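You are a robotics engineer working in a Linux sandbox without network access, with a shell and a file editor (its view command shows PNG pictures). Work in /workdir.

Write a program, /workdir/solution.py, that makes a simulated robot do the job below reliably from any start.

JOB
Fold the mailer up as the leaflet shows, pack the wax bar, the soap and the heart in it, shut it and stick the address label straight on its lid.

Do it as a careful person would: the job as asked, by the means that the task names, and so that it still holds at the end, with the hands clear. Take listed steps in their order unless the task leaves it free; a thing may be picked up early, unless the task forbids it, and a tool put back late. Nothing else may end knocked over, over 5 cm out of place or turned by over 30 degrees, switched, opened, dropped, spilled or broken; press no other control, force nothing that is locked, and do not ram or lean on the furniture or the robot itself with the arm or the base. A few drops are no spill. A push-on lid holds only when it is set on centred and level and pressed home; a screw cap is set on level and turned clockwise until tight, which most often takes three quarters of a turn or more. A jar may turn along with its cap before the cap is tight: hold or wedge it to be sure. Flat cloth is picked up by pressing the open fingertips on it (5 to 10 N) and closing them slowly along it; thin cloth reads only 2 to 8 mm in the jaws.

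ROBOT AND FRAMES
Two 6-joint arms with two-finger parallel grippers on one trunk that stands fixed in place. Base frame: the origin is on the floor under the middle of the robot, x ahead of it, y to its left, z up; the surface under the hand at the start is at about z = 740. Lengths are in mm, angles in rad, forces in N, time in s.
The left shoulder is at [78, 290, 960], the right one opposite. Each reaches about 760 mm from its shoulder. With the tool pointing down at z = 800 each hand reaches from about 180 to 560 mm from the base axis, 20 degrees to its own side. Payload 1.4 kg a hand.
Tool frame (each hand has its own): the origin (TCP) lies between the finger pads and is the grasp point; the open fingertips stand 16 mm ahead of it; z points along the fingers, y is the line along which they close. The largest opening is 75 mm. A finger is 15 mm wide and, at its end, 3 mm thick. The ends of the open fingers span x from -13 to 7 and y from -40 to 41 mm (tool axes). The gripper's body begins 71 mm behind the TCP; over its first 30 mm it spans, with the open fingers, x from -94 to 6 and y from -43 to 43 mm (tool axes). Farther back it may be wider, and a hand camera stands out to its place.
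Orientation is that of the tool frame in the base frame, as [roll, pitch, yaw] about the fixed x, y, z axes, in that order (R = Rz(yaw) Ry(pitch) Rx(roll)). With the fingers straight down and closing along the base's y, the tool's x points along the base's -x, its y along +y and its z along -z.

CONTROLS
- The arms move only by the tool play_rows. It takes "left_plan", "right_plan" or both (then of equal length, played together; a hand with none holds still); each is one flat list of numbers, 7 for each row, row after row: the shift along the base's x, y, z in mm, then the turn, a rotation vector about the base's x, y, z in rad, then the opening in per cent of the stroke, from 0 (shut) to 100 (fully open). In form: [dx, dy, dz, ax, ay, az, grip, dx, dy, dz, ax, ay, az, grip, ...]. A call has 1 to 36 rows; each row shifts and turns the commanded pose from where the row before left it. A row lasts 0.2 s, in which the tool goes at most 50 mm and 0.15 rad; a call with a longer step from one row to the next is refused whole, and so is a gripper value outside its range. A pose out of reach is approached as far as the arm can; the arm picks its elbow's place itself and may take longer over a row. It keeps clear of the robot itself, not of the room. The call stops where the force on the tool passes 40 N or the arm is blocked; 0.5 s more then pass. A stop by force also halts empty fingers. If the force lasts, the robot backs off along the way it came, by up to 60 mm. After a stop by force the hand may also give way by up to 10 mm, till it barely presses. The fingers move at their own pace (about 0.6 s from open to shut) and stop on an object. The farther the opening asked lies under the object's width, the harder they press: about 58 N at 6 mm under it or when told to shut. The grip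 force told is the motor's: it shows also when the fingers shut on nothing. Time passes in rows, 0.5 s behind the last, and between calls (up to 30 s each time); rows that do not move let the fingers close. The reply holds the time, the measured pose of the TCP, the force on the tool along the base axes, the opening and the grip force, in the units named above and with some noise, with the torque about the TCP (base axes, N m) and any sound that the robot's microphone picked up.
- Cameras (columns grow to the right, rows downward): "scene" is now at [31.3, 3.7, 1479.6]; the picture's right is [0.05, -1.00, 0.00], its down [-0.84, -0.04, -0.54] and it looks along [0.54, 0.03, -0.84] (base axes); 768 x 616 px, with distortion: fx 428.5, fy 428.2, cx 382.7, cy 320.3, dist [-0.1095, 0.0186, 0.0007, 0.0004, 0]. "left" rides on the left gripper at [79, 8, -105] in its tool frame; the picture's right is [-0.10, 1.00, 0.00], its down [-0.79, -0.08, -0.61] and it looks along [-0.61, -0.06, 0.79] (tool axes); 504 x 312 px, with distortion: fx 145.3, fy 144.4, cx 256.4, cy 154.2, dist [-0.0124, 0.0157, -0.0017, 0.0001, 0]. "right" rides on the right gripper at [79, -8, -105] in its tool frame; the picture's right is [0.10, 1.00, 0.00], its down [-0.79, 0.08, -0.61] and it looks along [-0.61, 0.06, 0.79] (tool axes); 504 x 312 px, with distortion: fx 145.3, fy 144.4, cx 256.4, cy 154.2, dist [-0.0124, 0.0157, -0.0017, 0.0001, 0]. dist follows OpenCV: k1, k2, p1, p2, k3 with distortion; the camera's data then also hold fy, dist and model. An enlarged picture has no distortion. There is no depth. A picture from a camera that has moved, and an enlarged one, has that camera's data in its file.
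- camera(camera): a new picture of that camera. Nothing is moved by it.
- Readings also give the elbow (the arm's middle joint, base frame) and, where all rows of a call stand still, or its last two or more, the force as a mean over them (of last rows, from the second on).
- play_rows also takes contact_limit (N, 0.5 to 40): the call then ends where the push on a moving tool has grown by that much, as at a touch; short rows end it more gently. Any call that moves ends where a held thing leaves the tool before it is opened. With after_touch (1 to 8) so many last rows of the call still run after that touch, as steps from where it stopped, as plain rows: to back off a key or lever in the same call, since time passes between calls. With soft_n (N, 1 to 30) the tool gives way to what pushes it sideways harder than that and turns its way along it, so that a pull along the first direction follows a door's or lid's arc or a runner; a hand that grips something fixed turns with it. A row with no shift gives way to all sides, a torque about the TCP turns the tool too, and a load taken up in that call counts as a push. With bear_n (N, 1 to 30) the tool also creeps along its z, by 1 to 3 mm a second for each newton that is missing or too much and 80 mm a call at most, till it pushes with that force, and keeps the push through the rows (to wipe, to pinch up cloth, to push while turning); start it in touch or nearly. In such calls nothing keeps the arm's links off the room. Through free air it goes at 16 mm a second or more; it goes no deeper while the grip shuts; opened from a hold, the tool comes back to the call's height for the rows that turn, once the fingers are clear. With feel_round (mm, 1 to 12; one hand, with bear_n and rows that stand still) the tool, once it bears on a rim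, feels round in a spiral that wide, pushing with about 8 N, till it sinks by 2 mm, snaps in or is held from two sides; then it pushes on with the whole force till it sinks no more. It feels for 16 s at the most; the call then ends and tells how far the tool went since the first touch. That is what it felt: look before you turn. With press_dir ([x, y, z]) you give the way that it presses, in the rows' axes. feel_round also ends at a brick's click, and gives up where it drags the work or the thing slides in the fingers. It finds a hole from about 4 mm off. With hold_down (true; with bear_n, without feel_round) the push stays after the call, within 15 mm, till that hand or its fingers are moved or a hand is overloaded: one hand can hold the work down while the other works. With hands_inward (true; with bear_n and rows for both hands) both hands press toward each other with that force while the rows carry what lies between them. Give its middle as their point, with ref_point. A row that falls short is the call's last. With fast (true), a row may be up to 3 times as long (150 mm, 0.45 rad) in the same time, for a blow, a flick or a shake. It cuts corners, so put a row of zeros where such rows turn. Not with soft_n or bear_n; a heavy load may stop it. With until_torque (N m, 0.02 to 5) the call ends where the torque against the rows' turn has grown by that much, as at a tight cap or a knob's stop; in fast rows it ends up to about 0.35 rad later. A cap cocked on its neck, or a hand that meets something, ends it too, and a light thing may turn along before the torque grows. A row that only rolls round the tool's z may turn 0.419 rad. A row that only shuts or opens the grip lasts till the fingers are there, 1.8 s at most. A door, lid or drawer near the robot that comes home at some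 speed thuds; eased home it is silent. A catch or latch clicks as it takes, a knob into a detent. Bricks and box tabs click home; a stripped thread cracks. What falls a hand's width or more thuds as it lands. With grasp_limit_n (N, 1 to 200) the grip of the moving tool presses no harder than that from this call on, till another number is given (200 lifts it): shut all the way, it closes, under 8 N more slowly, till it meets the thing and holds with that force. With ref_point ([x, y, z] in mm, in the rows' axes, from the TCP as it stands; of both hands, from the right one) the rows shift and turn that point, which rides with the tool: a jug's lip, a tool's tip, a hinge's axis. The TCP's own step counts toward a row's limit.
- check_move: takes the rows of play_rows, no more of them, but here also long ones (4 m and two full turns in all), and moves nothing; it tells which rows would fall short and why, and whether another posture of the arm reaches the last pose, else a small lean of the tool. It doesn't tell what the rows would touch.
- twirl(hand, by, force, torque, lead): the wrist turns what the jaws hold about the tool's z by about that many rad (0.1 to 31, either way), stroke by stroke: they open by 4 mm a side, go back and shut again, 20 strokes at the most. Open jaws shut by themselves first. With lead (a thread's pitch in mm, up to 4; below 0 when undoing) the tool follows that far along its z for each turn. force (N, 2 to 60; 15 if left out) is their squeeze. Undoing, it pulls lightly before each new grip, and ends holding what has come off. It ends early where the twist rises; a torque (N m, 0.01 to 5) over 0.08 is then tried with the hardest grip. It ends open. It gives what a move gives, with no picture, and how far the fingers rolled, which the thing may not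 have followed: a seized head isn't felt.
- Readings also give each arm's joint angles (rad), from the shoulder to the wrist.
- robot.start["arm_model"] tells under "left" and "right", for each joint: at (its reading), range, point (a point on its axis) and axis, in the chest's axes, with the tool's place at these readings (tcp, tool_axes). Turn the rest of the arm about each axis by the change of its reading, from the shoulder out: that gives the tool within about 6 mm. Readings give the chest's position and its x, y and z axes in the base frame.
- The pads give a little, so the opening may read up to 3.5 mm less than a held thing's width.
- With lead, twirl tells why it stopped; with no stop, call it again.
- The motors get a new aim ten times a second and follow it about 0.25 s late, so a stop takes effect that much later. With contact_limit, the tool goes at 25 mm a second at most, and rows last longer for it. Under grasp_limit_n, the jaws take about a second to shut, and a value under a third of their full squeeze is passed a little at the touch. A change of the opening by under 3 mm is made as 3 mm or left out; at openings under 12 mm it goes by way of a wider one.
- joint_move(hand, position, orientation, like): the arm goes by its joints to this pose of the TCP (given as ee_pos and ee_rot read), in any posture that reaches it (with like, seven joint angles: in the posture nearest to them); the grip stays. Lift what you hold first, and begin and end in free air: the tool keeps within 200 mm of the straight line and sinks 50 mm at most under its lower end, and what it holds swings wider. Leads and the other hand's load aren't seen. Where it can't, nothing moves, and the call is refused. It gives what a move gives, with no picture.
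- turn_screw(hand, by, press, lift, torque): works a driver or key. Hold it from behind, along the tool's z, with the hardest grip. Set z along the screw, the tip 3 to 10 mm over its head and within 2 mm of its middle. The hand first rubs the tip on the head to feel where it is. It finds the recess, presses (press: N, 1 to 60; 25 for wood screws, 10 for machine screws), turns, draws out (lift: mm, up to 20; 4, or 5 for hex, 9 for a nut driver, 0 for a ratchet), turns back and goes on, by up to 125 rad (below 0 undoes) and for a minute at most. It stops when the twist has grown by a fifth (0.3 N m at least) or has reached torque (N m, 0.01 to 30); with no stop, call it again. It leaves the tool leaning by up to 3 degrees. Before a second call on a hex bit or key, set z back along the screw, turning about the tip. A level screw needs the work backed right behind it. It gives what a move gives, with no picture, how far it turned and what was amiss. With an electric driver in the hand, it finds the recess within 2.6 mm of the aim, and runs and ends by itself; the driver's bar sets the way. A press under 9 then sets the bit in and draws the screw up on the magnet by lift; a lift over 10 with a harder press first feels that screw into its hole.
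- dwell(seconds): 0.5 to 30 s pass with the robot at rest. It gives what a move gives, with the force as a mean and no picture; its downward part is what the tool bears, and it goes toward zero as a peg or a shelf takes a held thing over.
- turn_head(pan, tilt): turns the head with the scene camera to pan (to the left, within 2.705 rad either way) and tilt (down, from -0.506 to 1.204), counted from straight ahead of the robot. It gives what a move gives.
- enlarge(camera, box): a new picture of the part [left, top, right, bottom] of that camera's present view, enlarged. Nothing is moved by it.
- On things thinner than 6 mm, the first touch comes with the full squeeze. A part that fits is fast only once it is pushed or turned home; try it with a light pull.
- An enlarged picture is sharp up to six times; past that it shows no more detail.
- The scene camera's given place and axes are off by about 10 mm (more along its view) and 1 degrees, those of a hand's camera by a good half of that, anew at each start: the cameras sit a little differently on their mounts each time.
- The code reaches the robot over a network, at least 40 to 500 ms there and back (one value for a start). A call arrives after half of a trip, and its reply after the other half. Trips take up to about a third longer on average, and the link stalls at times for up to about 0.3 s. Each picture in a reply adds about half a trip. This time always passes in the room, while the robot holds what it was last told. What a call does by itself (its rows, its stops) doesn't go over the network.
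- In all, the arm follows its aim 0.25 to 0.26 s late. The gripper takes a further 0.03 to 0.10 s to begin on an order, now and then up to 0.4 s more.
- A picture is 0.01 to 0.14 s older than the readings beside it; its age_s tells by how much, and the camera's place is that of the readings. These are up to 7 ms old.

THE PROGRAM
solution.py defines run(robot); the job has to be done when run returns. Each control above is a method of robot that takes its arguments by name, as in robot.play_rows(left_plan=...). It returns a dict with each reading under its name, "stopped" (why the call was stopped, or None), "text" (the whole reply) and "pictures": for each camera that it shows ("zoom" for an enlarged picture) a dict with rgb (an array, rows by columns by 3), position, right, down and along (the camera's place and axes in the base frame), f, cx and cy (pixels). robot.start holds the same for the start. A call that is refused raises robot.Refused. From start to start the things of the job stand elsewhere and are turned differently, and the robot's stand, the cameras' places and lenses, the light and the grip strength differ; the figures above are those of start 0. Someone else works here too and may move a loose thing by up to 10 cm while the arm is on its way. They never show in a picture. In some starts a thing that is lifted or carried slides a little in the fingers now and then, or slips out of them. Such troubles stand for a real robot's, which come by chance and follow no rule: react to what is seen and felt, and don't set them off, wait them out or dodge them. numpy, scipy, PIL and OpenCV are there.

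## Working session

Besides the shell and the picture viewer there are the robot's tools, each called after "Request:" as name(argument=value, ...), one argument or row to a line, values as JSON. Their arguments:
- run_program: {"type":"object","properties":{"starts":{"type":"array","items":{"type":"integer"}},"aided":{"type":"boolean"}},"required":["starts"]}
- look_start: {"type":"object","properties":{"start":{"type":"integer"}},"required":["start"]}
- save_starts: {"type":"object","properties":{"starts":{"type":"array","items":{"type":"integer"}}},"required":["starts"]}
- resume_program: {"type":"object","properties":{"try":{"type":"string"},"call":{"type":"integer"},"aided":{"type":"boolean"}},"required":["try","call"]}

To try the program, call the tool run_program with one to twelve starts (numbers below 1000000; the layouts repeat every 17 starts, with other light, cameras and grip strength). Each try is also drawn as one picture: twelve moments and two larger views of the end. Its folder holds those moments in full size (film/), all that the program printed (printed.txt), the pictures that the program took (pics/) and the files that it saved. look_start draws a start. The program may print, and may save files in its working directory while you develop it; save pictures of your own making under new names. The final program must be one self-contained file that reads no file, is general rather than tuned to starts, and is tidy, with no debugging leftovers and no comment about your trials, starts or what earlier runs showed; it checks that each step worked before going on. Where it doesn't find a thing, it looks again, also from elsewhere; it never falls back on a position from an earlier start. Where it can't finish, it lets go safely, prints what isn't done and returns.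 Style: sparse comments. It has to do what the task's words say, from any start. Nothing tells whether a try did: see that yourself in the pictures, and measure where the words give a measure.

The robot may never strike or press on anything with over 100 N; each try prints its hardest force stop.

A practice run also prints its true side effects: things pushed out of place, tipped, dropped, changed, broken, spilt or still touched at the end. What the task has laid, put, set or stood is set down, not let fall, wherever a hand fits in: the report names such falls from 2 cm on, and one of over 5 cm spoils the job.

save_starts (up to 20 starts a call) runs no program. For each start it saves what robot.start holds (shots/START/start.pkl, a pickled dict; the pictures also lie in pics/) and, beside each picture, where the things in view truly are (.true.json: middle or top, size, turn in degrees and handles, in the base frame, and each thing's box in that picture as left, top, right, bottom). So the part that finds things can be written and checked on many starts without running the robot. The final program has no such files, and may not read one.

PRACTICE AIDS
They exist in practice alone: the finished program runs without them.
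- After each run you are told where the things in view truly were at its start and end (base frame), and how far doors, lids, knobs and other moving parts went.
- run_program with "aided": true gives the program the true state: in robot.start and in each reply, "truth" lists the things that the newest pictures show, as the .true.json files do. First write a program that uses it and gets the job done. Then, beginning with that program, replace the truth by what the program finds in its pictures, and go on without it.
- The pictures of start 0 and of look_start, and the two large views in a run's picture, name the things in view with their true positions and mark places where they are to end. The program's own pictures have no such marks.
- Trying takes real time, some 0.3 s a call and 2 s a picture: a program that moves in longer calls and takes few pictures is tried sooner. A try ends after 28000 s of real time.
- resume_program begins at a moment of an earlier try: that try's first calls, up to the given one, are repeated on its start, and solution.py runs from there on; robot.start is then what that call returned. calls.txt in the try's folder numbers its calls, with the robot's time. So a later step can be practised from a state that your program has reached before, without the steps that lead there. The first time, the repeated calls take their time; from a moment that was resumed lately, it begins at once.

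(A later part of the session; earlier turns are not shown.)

View /workdir/runs/078_start45/film.png

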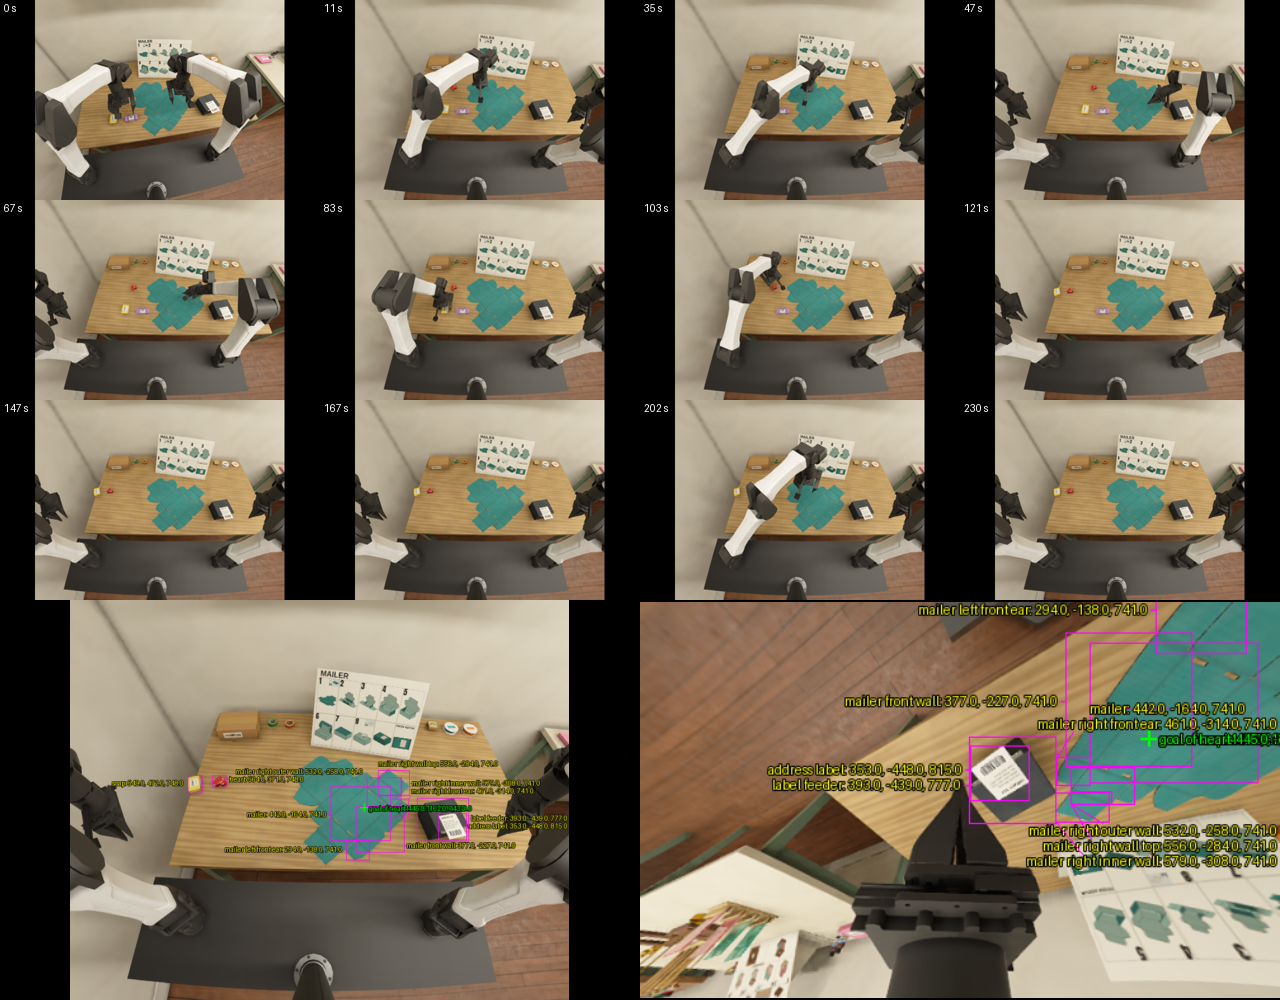

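```bash
cd /workdir && wc -l src/*.py dev/dev.py
```

```text
   169 src/bench.py
    10 src/blank.py
    51 src/calib.py
   194 src/fold.py
   234 src/goods.py
   102 src/kin.py
   162 src/label.py
   229 src/main.py
   141 src/model.py
   266 src/rig.py
    82 src/shut.py
   124 src/slide.py
   146 src/track.py
   161 src/vis0.py
   124 dev/dev.py
  2195 total
```

```bash
cd /workdir && cat src/goods.py
```

```text
HEART = vec(*[(25.5 * math.sin(t) ** 3, 4 + 1.59 * np.dot((13, -5, -2, -1), np.cos(t * np.arange(1, 5)))) for t in np.linspace(0, 2 * math.pi, 32)])
GOODS = {"wax bar": flat_outline(vec((45, -20.5), (45, 20.5))), "soap": flat_outline(vec((34, -23.5), (34, 23.5))), "heart": HEART}
# Where the jaws take each thing: their middle in its frame, the bearing across them, and the width between them.
GRASPS = {"wax bar": [(0, 0, 0, 41)], "soap": [(0, 0, 0, 47)], "heart": [(0, 9, 90, 51), (-6.5, 3.3, 46, 45), (6.5, 3.3, -46, 45)]}
THICK = 16.0


def colours(view):
    """Masks of each thing's colour, of its paper band and of the bare table, told apart by how they differ from the table."""
    r, g, b = np.log(np.moveaxis(cv2.GaussianBlur(view.rgb, (3, 3), 0), -1, 0) + 8.0)
    u, v = (d - np.median(d[view.wood] if view.wood.any() else d) for d in (r - g, b - g))
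    own = {"wax bar": (v > 0.5) & (v + 2 * u > 0.45) & (u < 0.2), "soap": (u < -0.04) & (u > -0.35) & (v < -0.13), "heart": u > 0.4}
    return own, (v > 0.2) & (np.abs(u + 0.2) < 0.2), (np.abs(u) < 0.1) & (np.abs(v) < 0.13) | view.teal


def find_good(view, hidden, name, near, reach, edge):
    """The thing's place within reach of the point near on the level where it lies, or None."""
    own, paper, bare = colours(view)
    vote = np.where(own[name], 1.0, np.where(bare | np.any(list(own.values()), 0), -1.0, 0.3 * paper)) * (1 - hidden)
    cell, k = 1.5, 46

    def ground(image, middle, n):
        grid = middle + cell * np.moveaxis(np.mgrid[-n:n + 1, -n:n + 1, :1], 0, -1)[:, :, 0]
        return grid, view.sample(image, view.project(grid))

    grid, seen = ground(own[name] * (1 - hidden), near + THICK / 2 * Z, int(reach / cell))
    seen = cv2.GaussianBlur(np.float32(seen * (grid[..., 0] > edge)), (0, 0), 15, borderType=cv2.BORDER_CONSTANT)
    middle = grid[np.unravel_index(seen.argmax(), seen.shape)]
    grid, seen = ground(vote, middle, k + 30)
    ray = middle - view.pose[:3, 3]
    best = (0, None)
    for yaw in range(0, 360 if name == "heart" else 180, 3):
        shape = np.zeros((2 * k + 1,) * 2, np.uint8)
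        for z in np.linspace(-0.45, 0.45, 4) * THICK:
            outline = GOODS[name] @ turn(Z, yaw)[:2, :2].T + z * ray[:2] / ray[2]
            cv2.fillPoly(shape, [np.int32((outline / cell + k)[:, ::-1] * 16)], 1, shift=4)
        score = cv2.matchTemplate(seen, np.float32(shape), cv2.TM_CCORR)
        i, j = np.unravel_index(score.argmax(), score.shape)
        best = max(best, (score[i, j], level(*grid[i + k, j + k, :2], yaw, near[2])), key=lambda b: b[0])
    share = best[0] * cell ** 2 / cv2.contourArea(np.float32(GOODS[name]))
    log('good', name, share, best[1] is not None and (best[1][:2, 3], round(yaw_of(best[1]))))
    return best[1] if share > 0.42 else None


def see_goods(b, names):
    """Finds the things on the table, where need be with the left hand's camera."""
    rig, middle = b.rig, vec(b.edge + 250, 290, TABLE)
    view = rig.close_up(middle, 380)
    hidden = arm_mask(view, shapes_now(rig)); keep(view.rgb)
    found = {n: find_good(view, hidden, n, middle, 310, b.edge - 30) for n in names}
    for x, y, spin in ((400, 300, 180), (380, 120, 200), (300, 420, 160), (420, -60, 160)):
        missing = [n for n in names if found[n] is None]
        if missing:
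            b.go(L, Way(hand_pose((x, y, TABLE + 230), -10, 0, spin), 75))
            view = rig.hand_view(L)
            hidden = arm_mask(view, shapes_now(rig))
            found |= {n: find_good(view, hidden, n, vec(x + 60, y, TABLE), 260, b.edge - 30) for n in missing}
    for n in names:
        if found[n] is None:
            raise Failed(f"the {n} is not to be seen")
    return found


def grasp_pose(grip, lean, tilt=0):
    """The hand at a level frame whose y runs from jaw to jaw, leaning toward its camera."""
    return grip @ hand_pose((-lean / 11, 0, 6 + abs(tilt) / 3), lean, tilt, 0)


def leeway(b, t):
    shapes, dots = [Shape(b.rig.arm[L], shifted(t, up * Z), 70) for up in (0, 50)], b.standing()[::3]
    return min(min(100 * s.room - 12, s.off_trunk() - 12, s.off_table() - 5, s.distance(dots).min()) for s in shapes)


def grasps(b, name, place, others, leans):
    """The ways in which the left hand can take the thing, the best first: its grip in the thing's frame, width, lean and tilt."""
    ways = []
    for (x, y, bearing, width), flip, lean, tilt in itertools.product(GRASPS[name], (0, 180), leans, (0, -8, 8)):
        grip = level(x, y, bearing + flip, 0)
        room = leeway(b, grasp_pose(place @ grip, lean, tilt))
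        jaws = apply(place @ grip, [(0, s * (width / 2 + 12), 0) for s in (1, -1)])
        free = min([np.linalg.norm(apply(p, np.column_stack([GOODS[n], 0 * GOODS[n][:, 0]]))[:, None] - jaws, axis=-1).min() for n, p in others.items()] + [20])
        if room > 0:
            ways.append((min(room, 12) + free - abs(tilt) - abs(lean - 15) / 5, (grip, width, lean, tilt)))
    return [way for _, way in sorted(ways, key=lambda w: -w[0])]


def holds(rig, width):
    return abs(rig.width(L) - width) < 7


def pick(b, name, place, grip, width, lean, tilt):
    """Takes the thing and lifts it a little. Gives the pose of the hand where it took it, or None."""
    rig, gap = b.rig, min(width + 24, 72)
    b.go(L, Way(backed(grasp_pose(place @ grip, lean, tilt), 25, 35), gap))
    view = rig.hand_view(L, [130, 50, 380, 205]); keep(view.rgb)
    seen = find_good(view, arm_mask(view, shapes_now(rig)[:1]), name, place[:3, 3], 50, b.edge - 30)
    if seen is None:
        return None
    if name != "heart" and seen[:3, 0] @ place[:3, 0] < 0:
        seen = seen @ level(0, 0, 180, 0)
    if np.linalg.norm(seen[:3, 3] - place[:3, 3]) > 25 or abs(wrap(yaw_of(seen) - yaw_of(place))) > 20:
        return None
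    low = grasp_pose(seen @ grip, lean, tilt)
    rig.move({L: [shifted(low, 25 * Z), low]}, 10)
    rig.settle(L, low[:3, 3], 1.5, tries=2)
    rig.grip(L, 0, grasp_limit_n=GRIP)
    if holds(rig, width) and rig.move({L: shifted(low, 38 * Z)}, 10, holding=True) and holds(rig, width):
        return low
    log('pick failed', rig.width(L))
    if rig.width(L) > 25:
        rig.move({L: shifted(low, 2 * Z)}, 10)
    b.leave(L, 15, 50, gap)
    return None


def set_down(b, t, width):
    rig = b.rig
    rig.move({L: [shifted(t, 6 * Z), shifted(t, -0.5 * Z)]}, 6)
    rig.move({L: [Way(gap=width + 5)] * 3})


def put_on_table(b, t, width):
    if holds(b.rig, width):
        b.bring(L, Way(shifted(t, 40 * Z), 0), 50)
    if b.rig.width(L) > 30:
        set_down(b, t, width)
        b.leave(L, 15, 50, width + 16)


def draw_near(b, place):
    """Draws a thing that can't be grasped where it lies toward the free part of the table, with a finger on its top."""
    top = place[:3, 3] + THICK * Z
    toward = unit(vec(400, 380, top[2]) - top)
    start, end = finger_pose(L, top), finger_pose(L, top + 90 * toward)
    b.go(L, Way(shifted(start, 45 * Z), 0))
    b.rig.move({L: [start, Way(force=-5 * Z), Way(end, 0, 2 * toward - 5 * Z)]}, 10)
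    b.leave(L)


def in_the_way(p):
    return p[1] < 325 or p[1] < 440 and 250 < p[0] < 520


def park_good(b, name, found):
    """Puts the thing down where the folding leaves it alone and the hand can take it again for packing."""
    place, others = found[name], {n: p for n, p in found.items() if n != name}
    spots = [vec(x, y, TABLE) for x, y in ((560, 450), (565, 350), (470, 462), (370, 462), (270, 455), (620, 400), (232, 350))]
    spots = [p for p in spots if p[0] > b.edge + 45 and all(np.linalg.norm(p - o[:3, 3]) > 88 for o in others.values())]
    for way, spot, swing in itertools.product(grasps(b, name, place, others, (-25, -10, 5, 15, 25, 35, 45)), spots, (0, -40, 40, -80, 80)):
        goal = level(*spot[:2], math.degrees(math.atan2(300 - spot[1], 60 - spot[0])) + swing)
        there = grasp_pose(goal, *way[2:])
        if min(leeway(b, there), leeway(b, grasp_pose(goal, PACK_LEAN))) > 4:
            log('park', name, way[1:], spot, swing)
            if pick(b, name, place, *way) is not None:
                put_on_table(b, there, way[1])
            break
    else:
        draw_near(b, place)
    b.park(L)


def clear_goods(b):
    for _ in range(6):
        found = see_goods(b, GOODS)
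        left = [n for n, p in found.items() if in_the_way(p[:3, 3])]
        if not left:
            return b.park(L)
        park_good(b, max(left, key=lambda n: found[n][1, 3]), found)
    raise Failed("the goods can't be moved out of the way")


PACK_LEAN = 36


def packed(b):
    """The things whose colour shows on the mailer's floor, with how far to the right they lie."""
    view = b.rig.close_up(apply(b.mailer.place, (0, 0, 20)), 330); keep(view.rgb)
    own, grid = colours(view)[0], np.mgrid[-86:87:2, -56:57:2, 14:15].reshape(3, -1).T
    uv = view.project(apply(b.mailer.place, grid))
    seen = {n: grid[view.sample(own[n], uv) > 0.5] for n in GOODS}
    log('packed', {n: (len(p), p.mean(0)[:2] if len(p) else 0) for n, p in seen.items()})
    return {n: p[:, 0].mean() for n, p in seen.items() if len(p) > 70}


def in_mailer(b, x, up=0.0, back=0.0, y=4):
    return backed(grasp_pose(b.mailer.place @ level(x, y, -90, CARD + up), PACK_LEAN, -np.clip(x, -35, 35) / 6), back)


def way_in(b, x):
    """Low round the lid and in from the front."""
    return [in_mailer(b, -250, 52, y=50), in_mailer(b, -150, 15, 95), in_mailer(b, x / 2, 15, 95), in_mailer(b, x, 54, 14), in_mailer(b, x, 24)]


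def pack_good(b, name, x, found, up=0.0):
    rig, others = b.rig, {n: p for n, p in found.items() if n != name}
    ways = [way for way in grasps(b, name, found[name], others, (PACK_LEAN,)) if way[3] == 0]
    if not ways:
        return park_good(b, name, found)
    width, taken, path = ways[0][1], pick(b, name, found[name], *ways[0]), way_in(b, x)
    if taken is None:
        return b.park(L)
    if b.bring(L, Way(path[0], 0), 50) and b.unmoved() and rig.move({L: path[1:]}, 18, holding=True):
        set_down(b, in_mailer(b, x, up), width); S(b, name, rad=150)
        rig.move({L: path[-1]}, 10)
        rig.move({L: path[-2::-1]}, 28)
    else:
        put_on_table(b, taken, width)
    b.park(L)


def make_room(b, x, gap):
    """Parts two packed things with the backs of the jaws."""
    rig, path = b.rig, way_in(b, x)
    b.approach(L, Way(path[0], 0))
    rig.move({L: path[1:]}, 28)
    rig.move({L: in_mailer(b, x, -1)}, 6); Q(b, 'between', (0, 0, 10))
    rig.move({L: [Way(in_mailer(b, x - (x + 4) * s, -1), gap * s) for s in np.linspace(0.1, 1, 10)] + [Way()] * 3}); S(b, 'spread', rad=150)
    rig.move({L: [Way(gap=gap - 12), in_mailer(b, -4, 24)]}, 10)
    rig.move({L: way_in(b, 0)[-2::-1]}, 28)
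    b.park(L)


def draw_in(b, x):
    """Draws a packed thing out of the way of the lid's wing, with a finger on its top."""
    rig, side = b.rig, np.sign(x)
    path, inward = way_in(b, side * min(abs(x) - 12, 47)), -side * b.mailer.place[:3, 0]
    top = shifted(path[-1], -16 * Z)
    b.approach(L, Way(path[0], 0))
    rig.move({L: path[1:]}, 28)
    rig.move({L: [top, Way(force=-3 * Z), Way(shifted(top, 10 * inward), 0, 1.5 * inward - 3 * Z), Way(force=-Z)]}, 4); Q(b, 'drawn', (0, 0, 10))
    rig.move({L: way_in(b, 35 * side)[::-1]}, 20)
    b.park(L)
```

```bash
cd /workdir && cat src/main.py src/slide.py
```

```text
def survey(rig):
    """Finds the table and the blank, and fits the cameras and the arms to it."""
    rig.travel({h: Way(PARK[h], 0) for h in HANDS})
    edge = find_table_edge(rig.look_at(vec(450, 0, TABLE)))
    for _ in range(3):
        blank = find_flat_blank([rig.scene_view()], OUTLINE)[0]
        view = rig.close_up(apply(blank, (0, 60, 0)), 340)
        if locate_camera(view, blank, OUTLINE, (30, 20, 12, 8, 5, 3, 3)) is None:
            continue
        rig.scene_fix = inv(view.given) @ view.pose
        if all(calibrate_arm(rig, h, blank) for h in HANDS) and lies_at(see_flat(rig), blank, 3):
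            break
    else:
        raise Failed("the flat mailer is not to be made out")
    shift = -np.append(np.mean([arm.x[6:8] for arm in rig.arm.values()], 0), 0)
    for hand, arm in rig.arm.items():
        arm.x[6:9] += shift
        rig.way[hand] = Way(shifted(rig.way[hand].t, shift), 0)
    rig.scene.pose = shifted(rig.scene.pose, shift)
    rig.scene_fix = inv(rig.scene.given) @ rig.scene.pose
    log('survey', edge, shift, brief(Mailer(blank)))
    return Bench(rig, Mailer(shifted(blank, shift)), edge + shift[0])


TRIES = 4
PACKING = level(417, 45, -60)
FRONT, BACK, LID = ("front", 70, 100), ("back", 55, 100), ("lid", -12, 14)


def back_wall(b):
    if b.mailer.angle["back"] < 10:
        b.mailer = slide_flat(b.rig, see_flat(b.rig), level(max(390, b.edge + 140), -10, 0), b.edge)
    raise_back(b, 156 + 3 * b.tries)
    b.park()
    angle = b.look(("back", 0, 90), ("left back ear+right back ear", -24, 2))
    expect(angle["back"] > 83.5 - 0.5 * b.tries, "the back wall doesn't stay up")


def front_wall(b):
    raise_front(b)
    b.park()
    expect(b.look(("front", 0, 120), BACK)["front"] > 68, "the front wall doesn't stay up")


def hold_at(b, place, x, press=8, lean=-40):
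    if b.parked(b.holder):
        hold_front(b, x, lean)
    move_to(b, place, press)


def move_to(b, place, press=8):
    b.carry(b.holder, place)
    b.rig.move({b.holder: Way(force=-press * Z)})


def release(b):
    b.leave(b.holder, 30, 40, gap=36)
    b.park(b.holder)


def ears(b, hand, place):
    b.turn_to(hand)
    hold_at(b, place, -58)
    b.look(FRONT, BACK)
    fold_ears(b)
    b.park(hand)
    release(b)
    angle = b.look(FRONT, BACK, ("front ear", 0, 140), ("back ear", -20, 140))
    expect(min(angle[b.name("front ear")], angle[b.name("back ear")]) > 82, "an ear doesn't stay in")


def side_wall(b, hand, raised_at, rolled_at):
    b.turn_to(hand)
    outer, rolled = b.name("outer"), ("outer+top+inner", 40, 90)
    if b.mailer.angle[outer] < 30:
        hold_at(b, raised_at, -20)
        if b.look(FRONT, BACK)["back"] < 84:
            stand_back(b)
        raise_side(b)
        b.park(hand)
        move_to(b, rolled_at, 10)
        b.mailer = b.mailer.bent({b.name("top"): 49, b.name("inner"): 4})
        expect(b.look(("outer", 0, 90), BACK)[outer] > 30, "the outer wall doesn't stay up")
    else:
        hold_at(b, rolled_at, -20, 10)
        b.look(FRONT, BACK)
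    for _ in range(3):
        b.rig.clicked = False
        if b.mailer.angle["back"] < 84:
            stand_back(b)
        roll_side(b)
        b.park(hand)
        b.mailer = b.mailer.bent({b.name("front ear"): 90, b.name("back ear"): 90})
        if b.look(rolled, BACK)[outer] > 75:
            break
    release(b)
    expect(b.look(FRONT)[outer] > 75, "the inner wall doesn't stay rolled in")
    seat_side(b)
    b.park(hand)
    expect(b.look(rolled, FRONT, BACK)[outer] > 84, "the tabs don't hold")


def tuck(b):
    b.turn_to(R)
    hold_at(b, level(435, 95, -90), -45, 10, -46)
    b.look(("lid", -10, 10))
    fold_tuck(b)
    b.park(R)
    expect(b.look(LID, ("tuck", 0, 56))["tuck"] > 25, "the tuck doesn't stay folded")
    b.mailer = b.mailer.bent({"tuck": 48})


def wing(b, hand, place):
    b.turn_to(hand)
    hold_at(b, place, -45, 10, -46)
    b.look(LID)
    fold_wing(b, 158 + 5 * b.tries)
    b.park(hand)
    if hand == L:
        b.carry(b.holder, PACKING)
    release(b)
    expect(b.look(LID, ("wing", 0, 110))[b.name("wing")] > 82, "the wing doesn't stay folded")


def bring_back(b):
    b.turn_to(L)
    if not lies_at(b.mailer, PACKING, 28):
        hold_at(b, PACKING, -45, 8, -46)
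        release(b)
        b.look()


def pack(b):
    """Sets the wax bar and the soap down side by side, parts them and sets the heart between them, or else on them."""
    parted = drawn = 0
    for _ in range(12):
        inside = packed(b)
        left = [n for n in GOODS if n not in inside]
        astray = [x for n, x in inside.items() if abs(x) + GRASPS[n][0][3] / 2 > 80]
        if not left and (not astray or drawn == 2):
            return
        bring_back(b)
        if not left:
            draw_in(b, astray[0])
            drawn += 1
        elif left[0] != "heart":
            pack_good(b, left[0], {"wax bar": -35, "soap": 33}[left[0]], see_goods(b, left))
        else:
            low, high = inside["wax bar"] + 20.5, inside["soap"] - 23.5
            if high - low < 52 and parted < 2:
                make_room(b, (low + high) / 2, 47 + 6 * parted + EXTRA[0])
                parted += 1
            else:
                pack_good(b, "heart", (low + high) / 2, see_goods(b, left), THICK if high - low < 48 else 7)
        b.look()
    raise Failed("the goods don't stay in the mailer")


def shut(b):
    expect(b.mailer.angle["lid"] < 25, "the lid has sprung back half way")
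    bring_back(b)
    down = shut_lid(b)
    b.go(L, b.way((110, 0, 190), (45, 0, 0), gap=62))
    from_side = b.rig.hand_view(L, [130, 30, 380, 185])
    hidden = arm_mask(from_side, shapes_now(b.rig))
    b.park()
    b.mailer = b.mailer.bent({"lid": 90.5, "tuck": 89})
    b.look()
    lid = scan_crease(from_side, hidden, b.mailer, ["lid"], (0, 90), ["tuck"]).angle["lid"]; log('lid', lid); keep(overlay(from_side, b.mailer, hidden))
    if lid < 75 or not down:
        b.mailer = b.mailer.bent({"lid": lid})
        raise Failed("the lid doesn't stay shut")


def label(b):
    stick_label(b, take_label(b))


STEPS = (("moving the goods aside", clear_goods),
         ("raising the back wall", back_wall),
         ("raising the front wall", front_wall),
         ("folding the right ears", ears, R, level(400, 45, -90)),
         ("folding the left ears", ears, L, level(385, 0, -90)),
         ("rolling the left wall", side_wall, L, level(400, 0, -90), level(400, 0, -90)),
         ("rolling the right wall", side_wall, R, level(400, 150, -90), level(400, 60, -90)),
         ("folding the tuck", tuck),
         ("folding the right wing", wing, R, level(390, 50, -90)),
         ("folding the left wing", wing, L, level(380, -45, -90)),
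         ("packing the goods", pack),
         ("shutting the lid", shut),
         ("sticking the label on", label),
         ("checking the label", check_label))


def let_go(b):
    rig = b.rig
    if rig.way[L].gap == 0 and rig.width(L) > 35 and b.mailer.angle["left wing"] > 60:
        set_down(b, shifted(rig.way[L].t, (TABLE + 8 - rig.tip(L)[2]) * Z), rig.width(L))
    for hand in (b.worker, b.holder):
        if not b.parked(hand):
            b.leave(hand, 30, 40, gap=min(rig.width(hand) + 20, 75))
            b.park(hand)


def carry_out(b, step, *arguments):
    """Does a step. Where it fails, the hands let go, and it is begun again from what is seen then."""
    for b.tries in range(TRIES):
        try:
            if b.tries:
                b.look()
            return step(b, *arguments)
        except (Failed, b.rig.robot.Refused) as failure:
            print("Trouble:", failure); log('RETRY', failure)
            let_go(b)
    raise Failed("it failed again and again")


def run(robot):
    todo = list(STEPS)
    try:
        b = survey(Rig(robot))
        while todo:
            carry_out(b, *todo[0][1:])
            todo.pop(0)
        print("The mailer is folded, packed, shut and labelled.")
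    except (Failed, robot.Refused) as failure:
        print(f"Stopped, as {failure}. Not done:", ", ".join(name for name, *_ in todo))


def finger_pose(hand, p):
    """A hand that points down at p, leaning toward its own shoulder as far as its reach asks for."""
    out = vec(p[0] - 60, p[1] - 300 * SIDE[hand], 0)
    lean = np.clip((np.linalg.norm(out) - 380) / 4.5, 0, 40) * DEG
    z = unit(unit(out) * math.tan(lean) - Z - SIDE[hand] * 0.2 * Y)
    return pose(p, frame(z, unit(Y + 0.3 * SIDE[hand] * X)))


def find_table_edge(view):
    """How far ahead the table begins, where the work is done."""
    xs, ys = np.meshgrid(np.arange(100, 640, 2.0), np.arange(-400, 501, 10.0))
    uv = view.project(np.stack([xs, ys, 0 * xs + TABLE], -1))
    rgb, wood = view.sample(view.rgb, uv), view.sample(view.wood, uv) > 0.5
    r, g, _ = np.median(rgb[wood & (xs > 340)], 0)
    top = wood & (rgb[..., 1] > 0.68 * g) & (rgb[..., 1] > (g / r - 0.07) * rgb[..., 0])
    step = ndimage.correlate1d(top.astype(float), np.repeat([-1.0, 1.0], 10), axis=1)

    def fit(line):
        columns = np.round((line[0] + line[1] * ys[:, 0] - 100) / 2).astype(int)
        return step[np.arange(len(ys)), columns.clip(0)].sum()

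    x, slope = max(((x, k) for x in range(130, 380, 3) for k in np.arange(-0.2, 0.21, 0.02)), key=fit)
    return x + 120 * abs(slope)


def between(a, b, s, pivot=(0, 48, 0)):
    """Part of the way from place a to place b, turning about the blank's middle."""
    return blend(a @ pose(pivot), b @ pose(pivot), s) @ inv(pose(pivot))


FOLLOW = 0.7


def off_card(points):
    return np.min([p.beyond(points) for p in PANELS.values()], 0)


def choose_fingers(rig, mailer, goal, edge):
    """Two points on the flat blank by which the hands can take it to the goal, though they slip on it."""
    grid = np.mgrid[-210:211:15, -105:286:15].reshape(2, -1).T
    grid = np.column_stack([grid, np.full(len(grid), CARD)])
    shares = np.linspace(0, 1, 5)
    tracks = np.stack([apply(between(mailer.place, goal, s / FOLLOW), grid) for s in shares], 1)
    slips = np.stack([apply(inv(between(mailer.place, goal, s)), tracks[:, k]) for k, s in enumerate(shares)], 1)
    on_card = np.max([off_card(slips + d) for d in 10 * vec(X, Y, -X, -Y)], (0, 2)) < 2
    usable = {}
    for h in HANDS:
        reach = np.linalg.norm(tracks[..., :2] - (60, 300 * SIDE[h]), axis=-1)
        ok = (tracks[..., 0] > max(edge + 25, 270)) & (reach > 250) & (reach < 560) & (tracks[..., 1] > -215)
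        usable[h] = np.flatnonzero(ok.all(1) & on_card), np.maximum(reach.max(1) - 430, 0)
    (i, far_i), (j, far_j) = usable[L], usable[R]
    across = (tracks[i][:, None, :, 1] - tracks[j][:, :, 1]).min(-1)
    span = np.linalg.norm(grid[i][:, None] - grid[j], axis=-1)
    off = np.linalg.norm((grid[i][:, None] + grid[j]) / 2 - (0, 48, CARD), axis=-1)
    cost = np.abs(span - 320) + 0.5 * off + 0.7 * (far_i[i][:, None] + far_j[j]) + np.maximum(160 - across, 0)
    cost[(across < 100) | (span < 220)] = np.inf
    for k in np.argsort(cost, None)[:12]:
        a, b = np.unravel_index(k, cost.shape)
        if np.isfinite(cost[a, b]):
            shapes = [[Shape(rig.arm[h], finger_pose(h, p)) for p in tracks[n]] for h, n in ((L, i[a]), (R, j[b]))]
            if all(min(l.room, r.room) > 0.08 and l.apart(r) > 20 and min(l.off_trunk(), r.off_trunk()) > 10 for l, r in zip(*shapes)):
                return {L: grid[i[a]], R: grid[j[b]]}
    return None


def stroke(rig, mailer, goal, points, press=4.0):
    """Presses on two points of the blank and slides it toward the goal."""
    def ways(s, up=0.0, down=0.0, drag=0.0):
        out = {}
        for h, p in points.items():
            here, ahead = (apply(between(mailer.place, goal, k / FOLLOW), p) for k in (s, s + 0.01))
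            out[h] = Way(finger_pose(h, here + up * Z), 0, -down * Z + drag * unit(ahead - here + 1e-6))
        return out

    def paths(steps):
        return {h: [w[h] for w in steps] for h in HANDS}

    rig.travel(paths([ways(0, 90), ways(0, 30)]))
    rig.move(paths([ways(0, 8), ways(0), ways(0, down=press)] + [ways(s, 0, press, 0.5 * press) for s in np.linspace(0, 1, 7)]), 16)
    show(rig,'stroke')
    let_up(rig, HANDS, 90)


def let_up(rig, hands, height):
    """Takes the push off where the hands have got to, and lifts them."""
    for h in hands:
        rig.way[h] = Way(rig.at(h), rig.way[h].gap, rig.force(h))
    rig.move({h: [rig.at(h), shifted(rig.at(h), 10 * Z), shifted(rig.at(h), height * Z)] for h in hands})


def slide_flat(rig, mailer, goal, edge):
    """Slides the flat blank clear of the things round it, turns it there and brings it to the goal."""
    middle = vec(edge + 205, 20, TABLE)
    for _ in range(16):
        turning = abs(wrap(yaw_of(goal) - yaw_of(mailer.place)))
        if turning < 4 and np.linalg.norm(goal[:3, 3] - mailer.place[:3, 3]) < 12:
            return mailer
        aim = goal
        if turning > 25:
            centred = np.linalg.norm(apply(mailer.place, (0, 48, 0)) - middle) < 35
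            aim = pose(middle, (goal if centred else mailer.place)[:3, :3]) @ pose((0, -48, 0))
        for share in 0.8 ** np.arange(10):
            there = between(mailer.place, aim, share)
            points = choose_fingers(rig, mailer, there, edge)
            if points:
                break
        else:
            raise Failed("the blank lies where the hands can't slide it")
        log('plan',brief(mailer),'->',brief(Mailer(there)),points[L][:2],points[R][:2])
        stroke(rig, mailer, there, points)
        mailer = see_flat(rig)
    raise Failed("the blank doesn't follow the hands")


def shapes_now(rig):
    return [Shape(rig.arm[h], rig.at(h), rig.width(h)) for h in HANDS]


def see_flat(rig):
    place, share = find_flat_blank([rig.scene_view()], OUTLINE)
    view = rig.close_up(apply(place, (0, 50, 0)), 330)
    return fit_mailer([(view, arm_mask(view, shapes_now(rig)))], Mailer(place), [], (20, 12, 6, 3, 2))[0]
```

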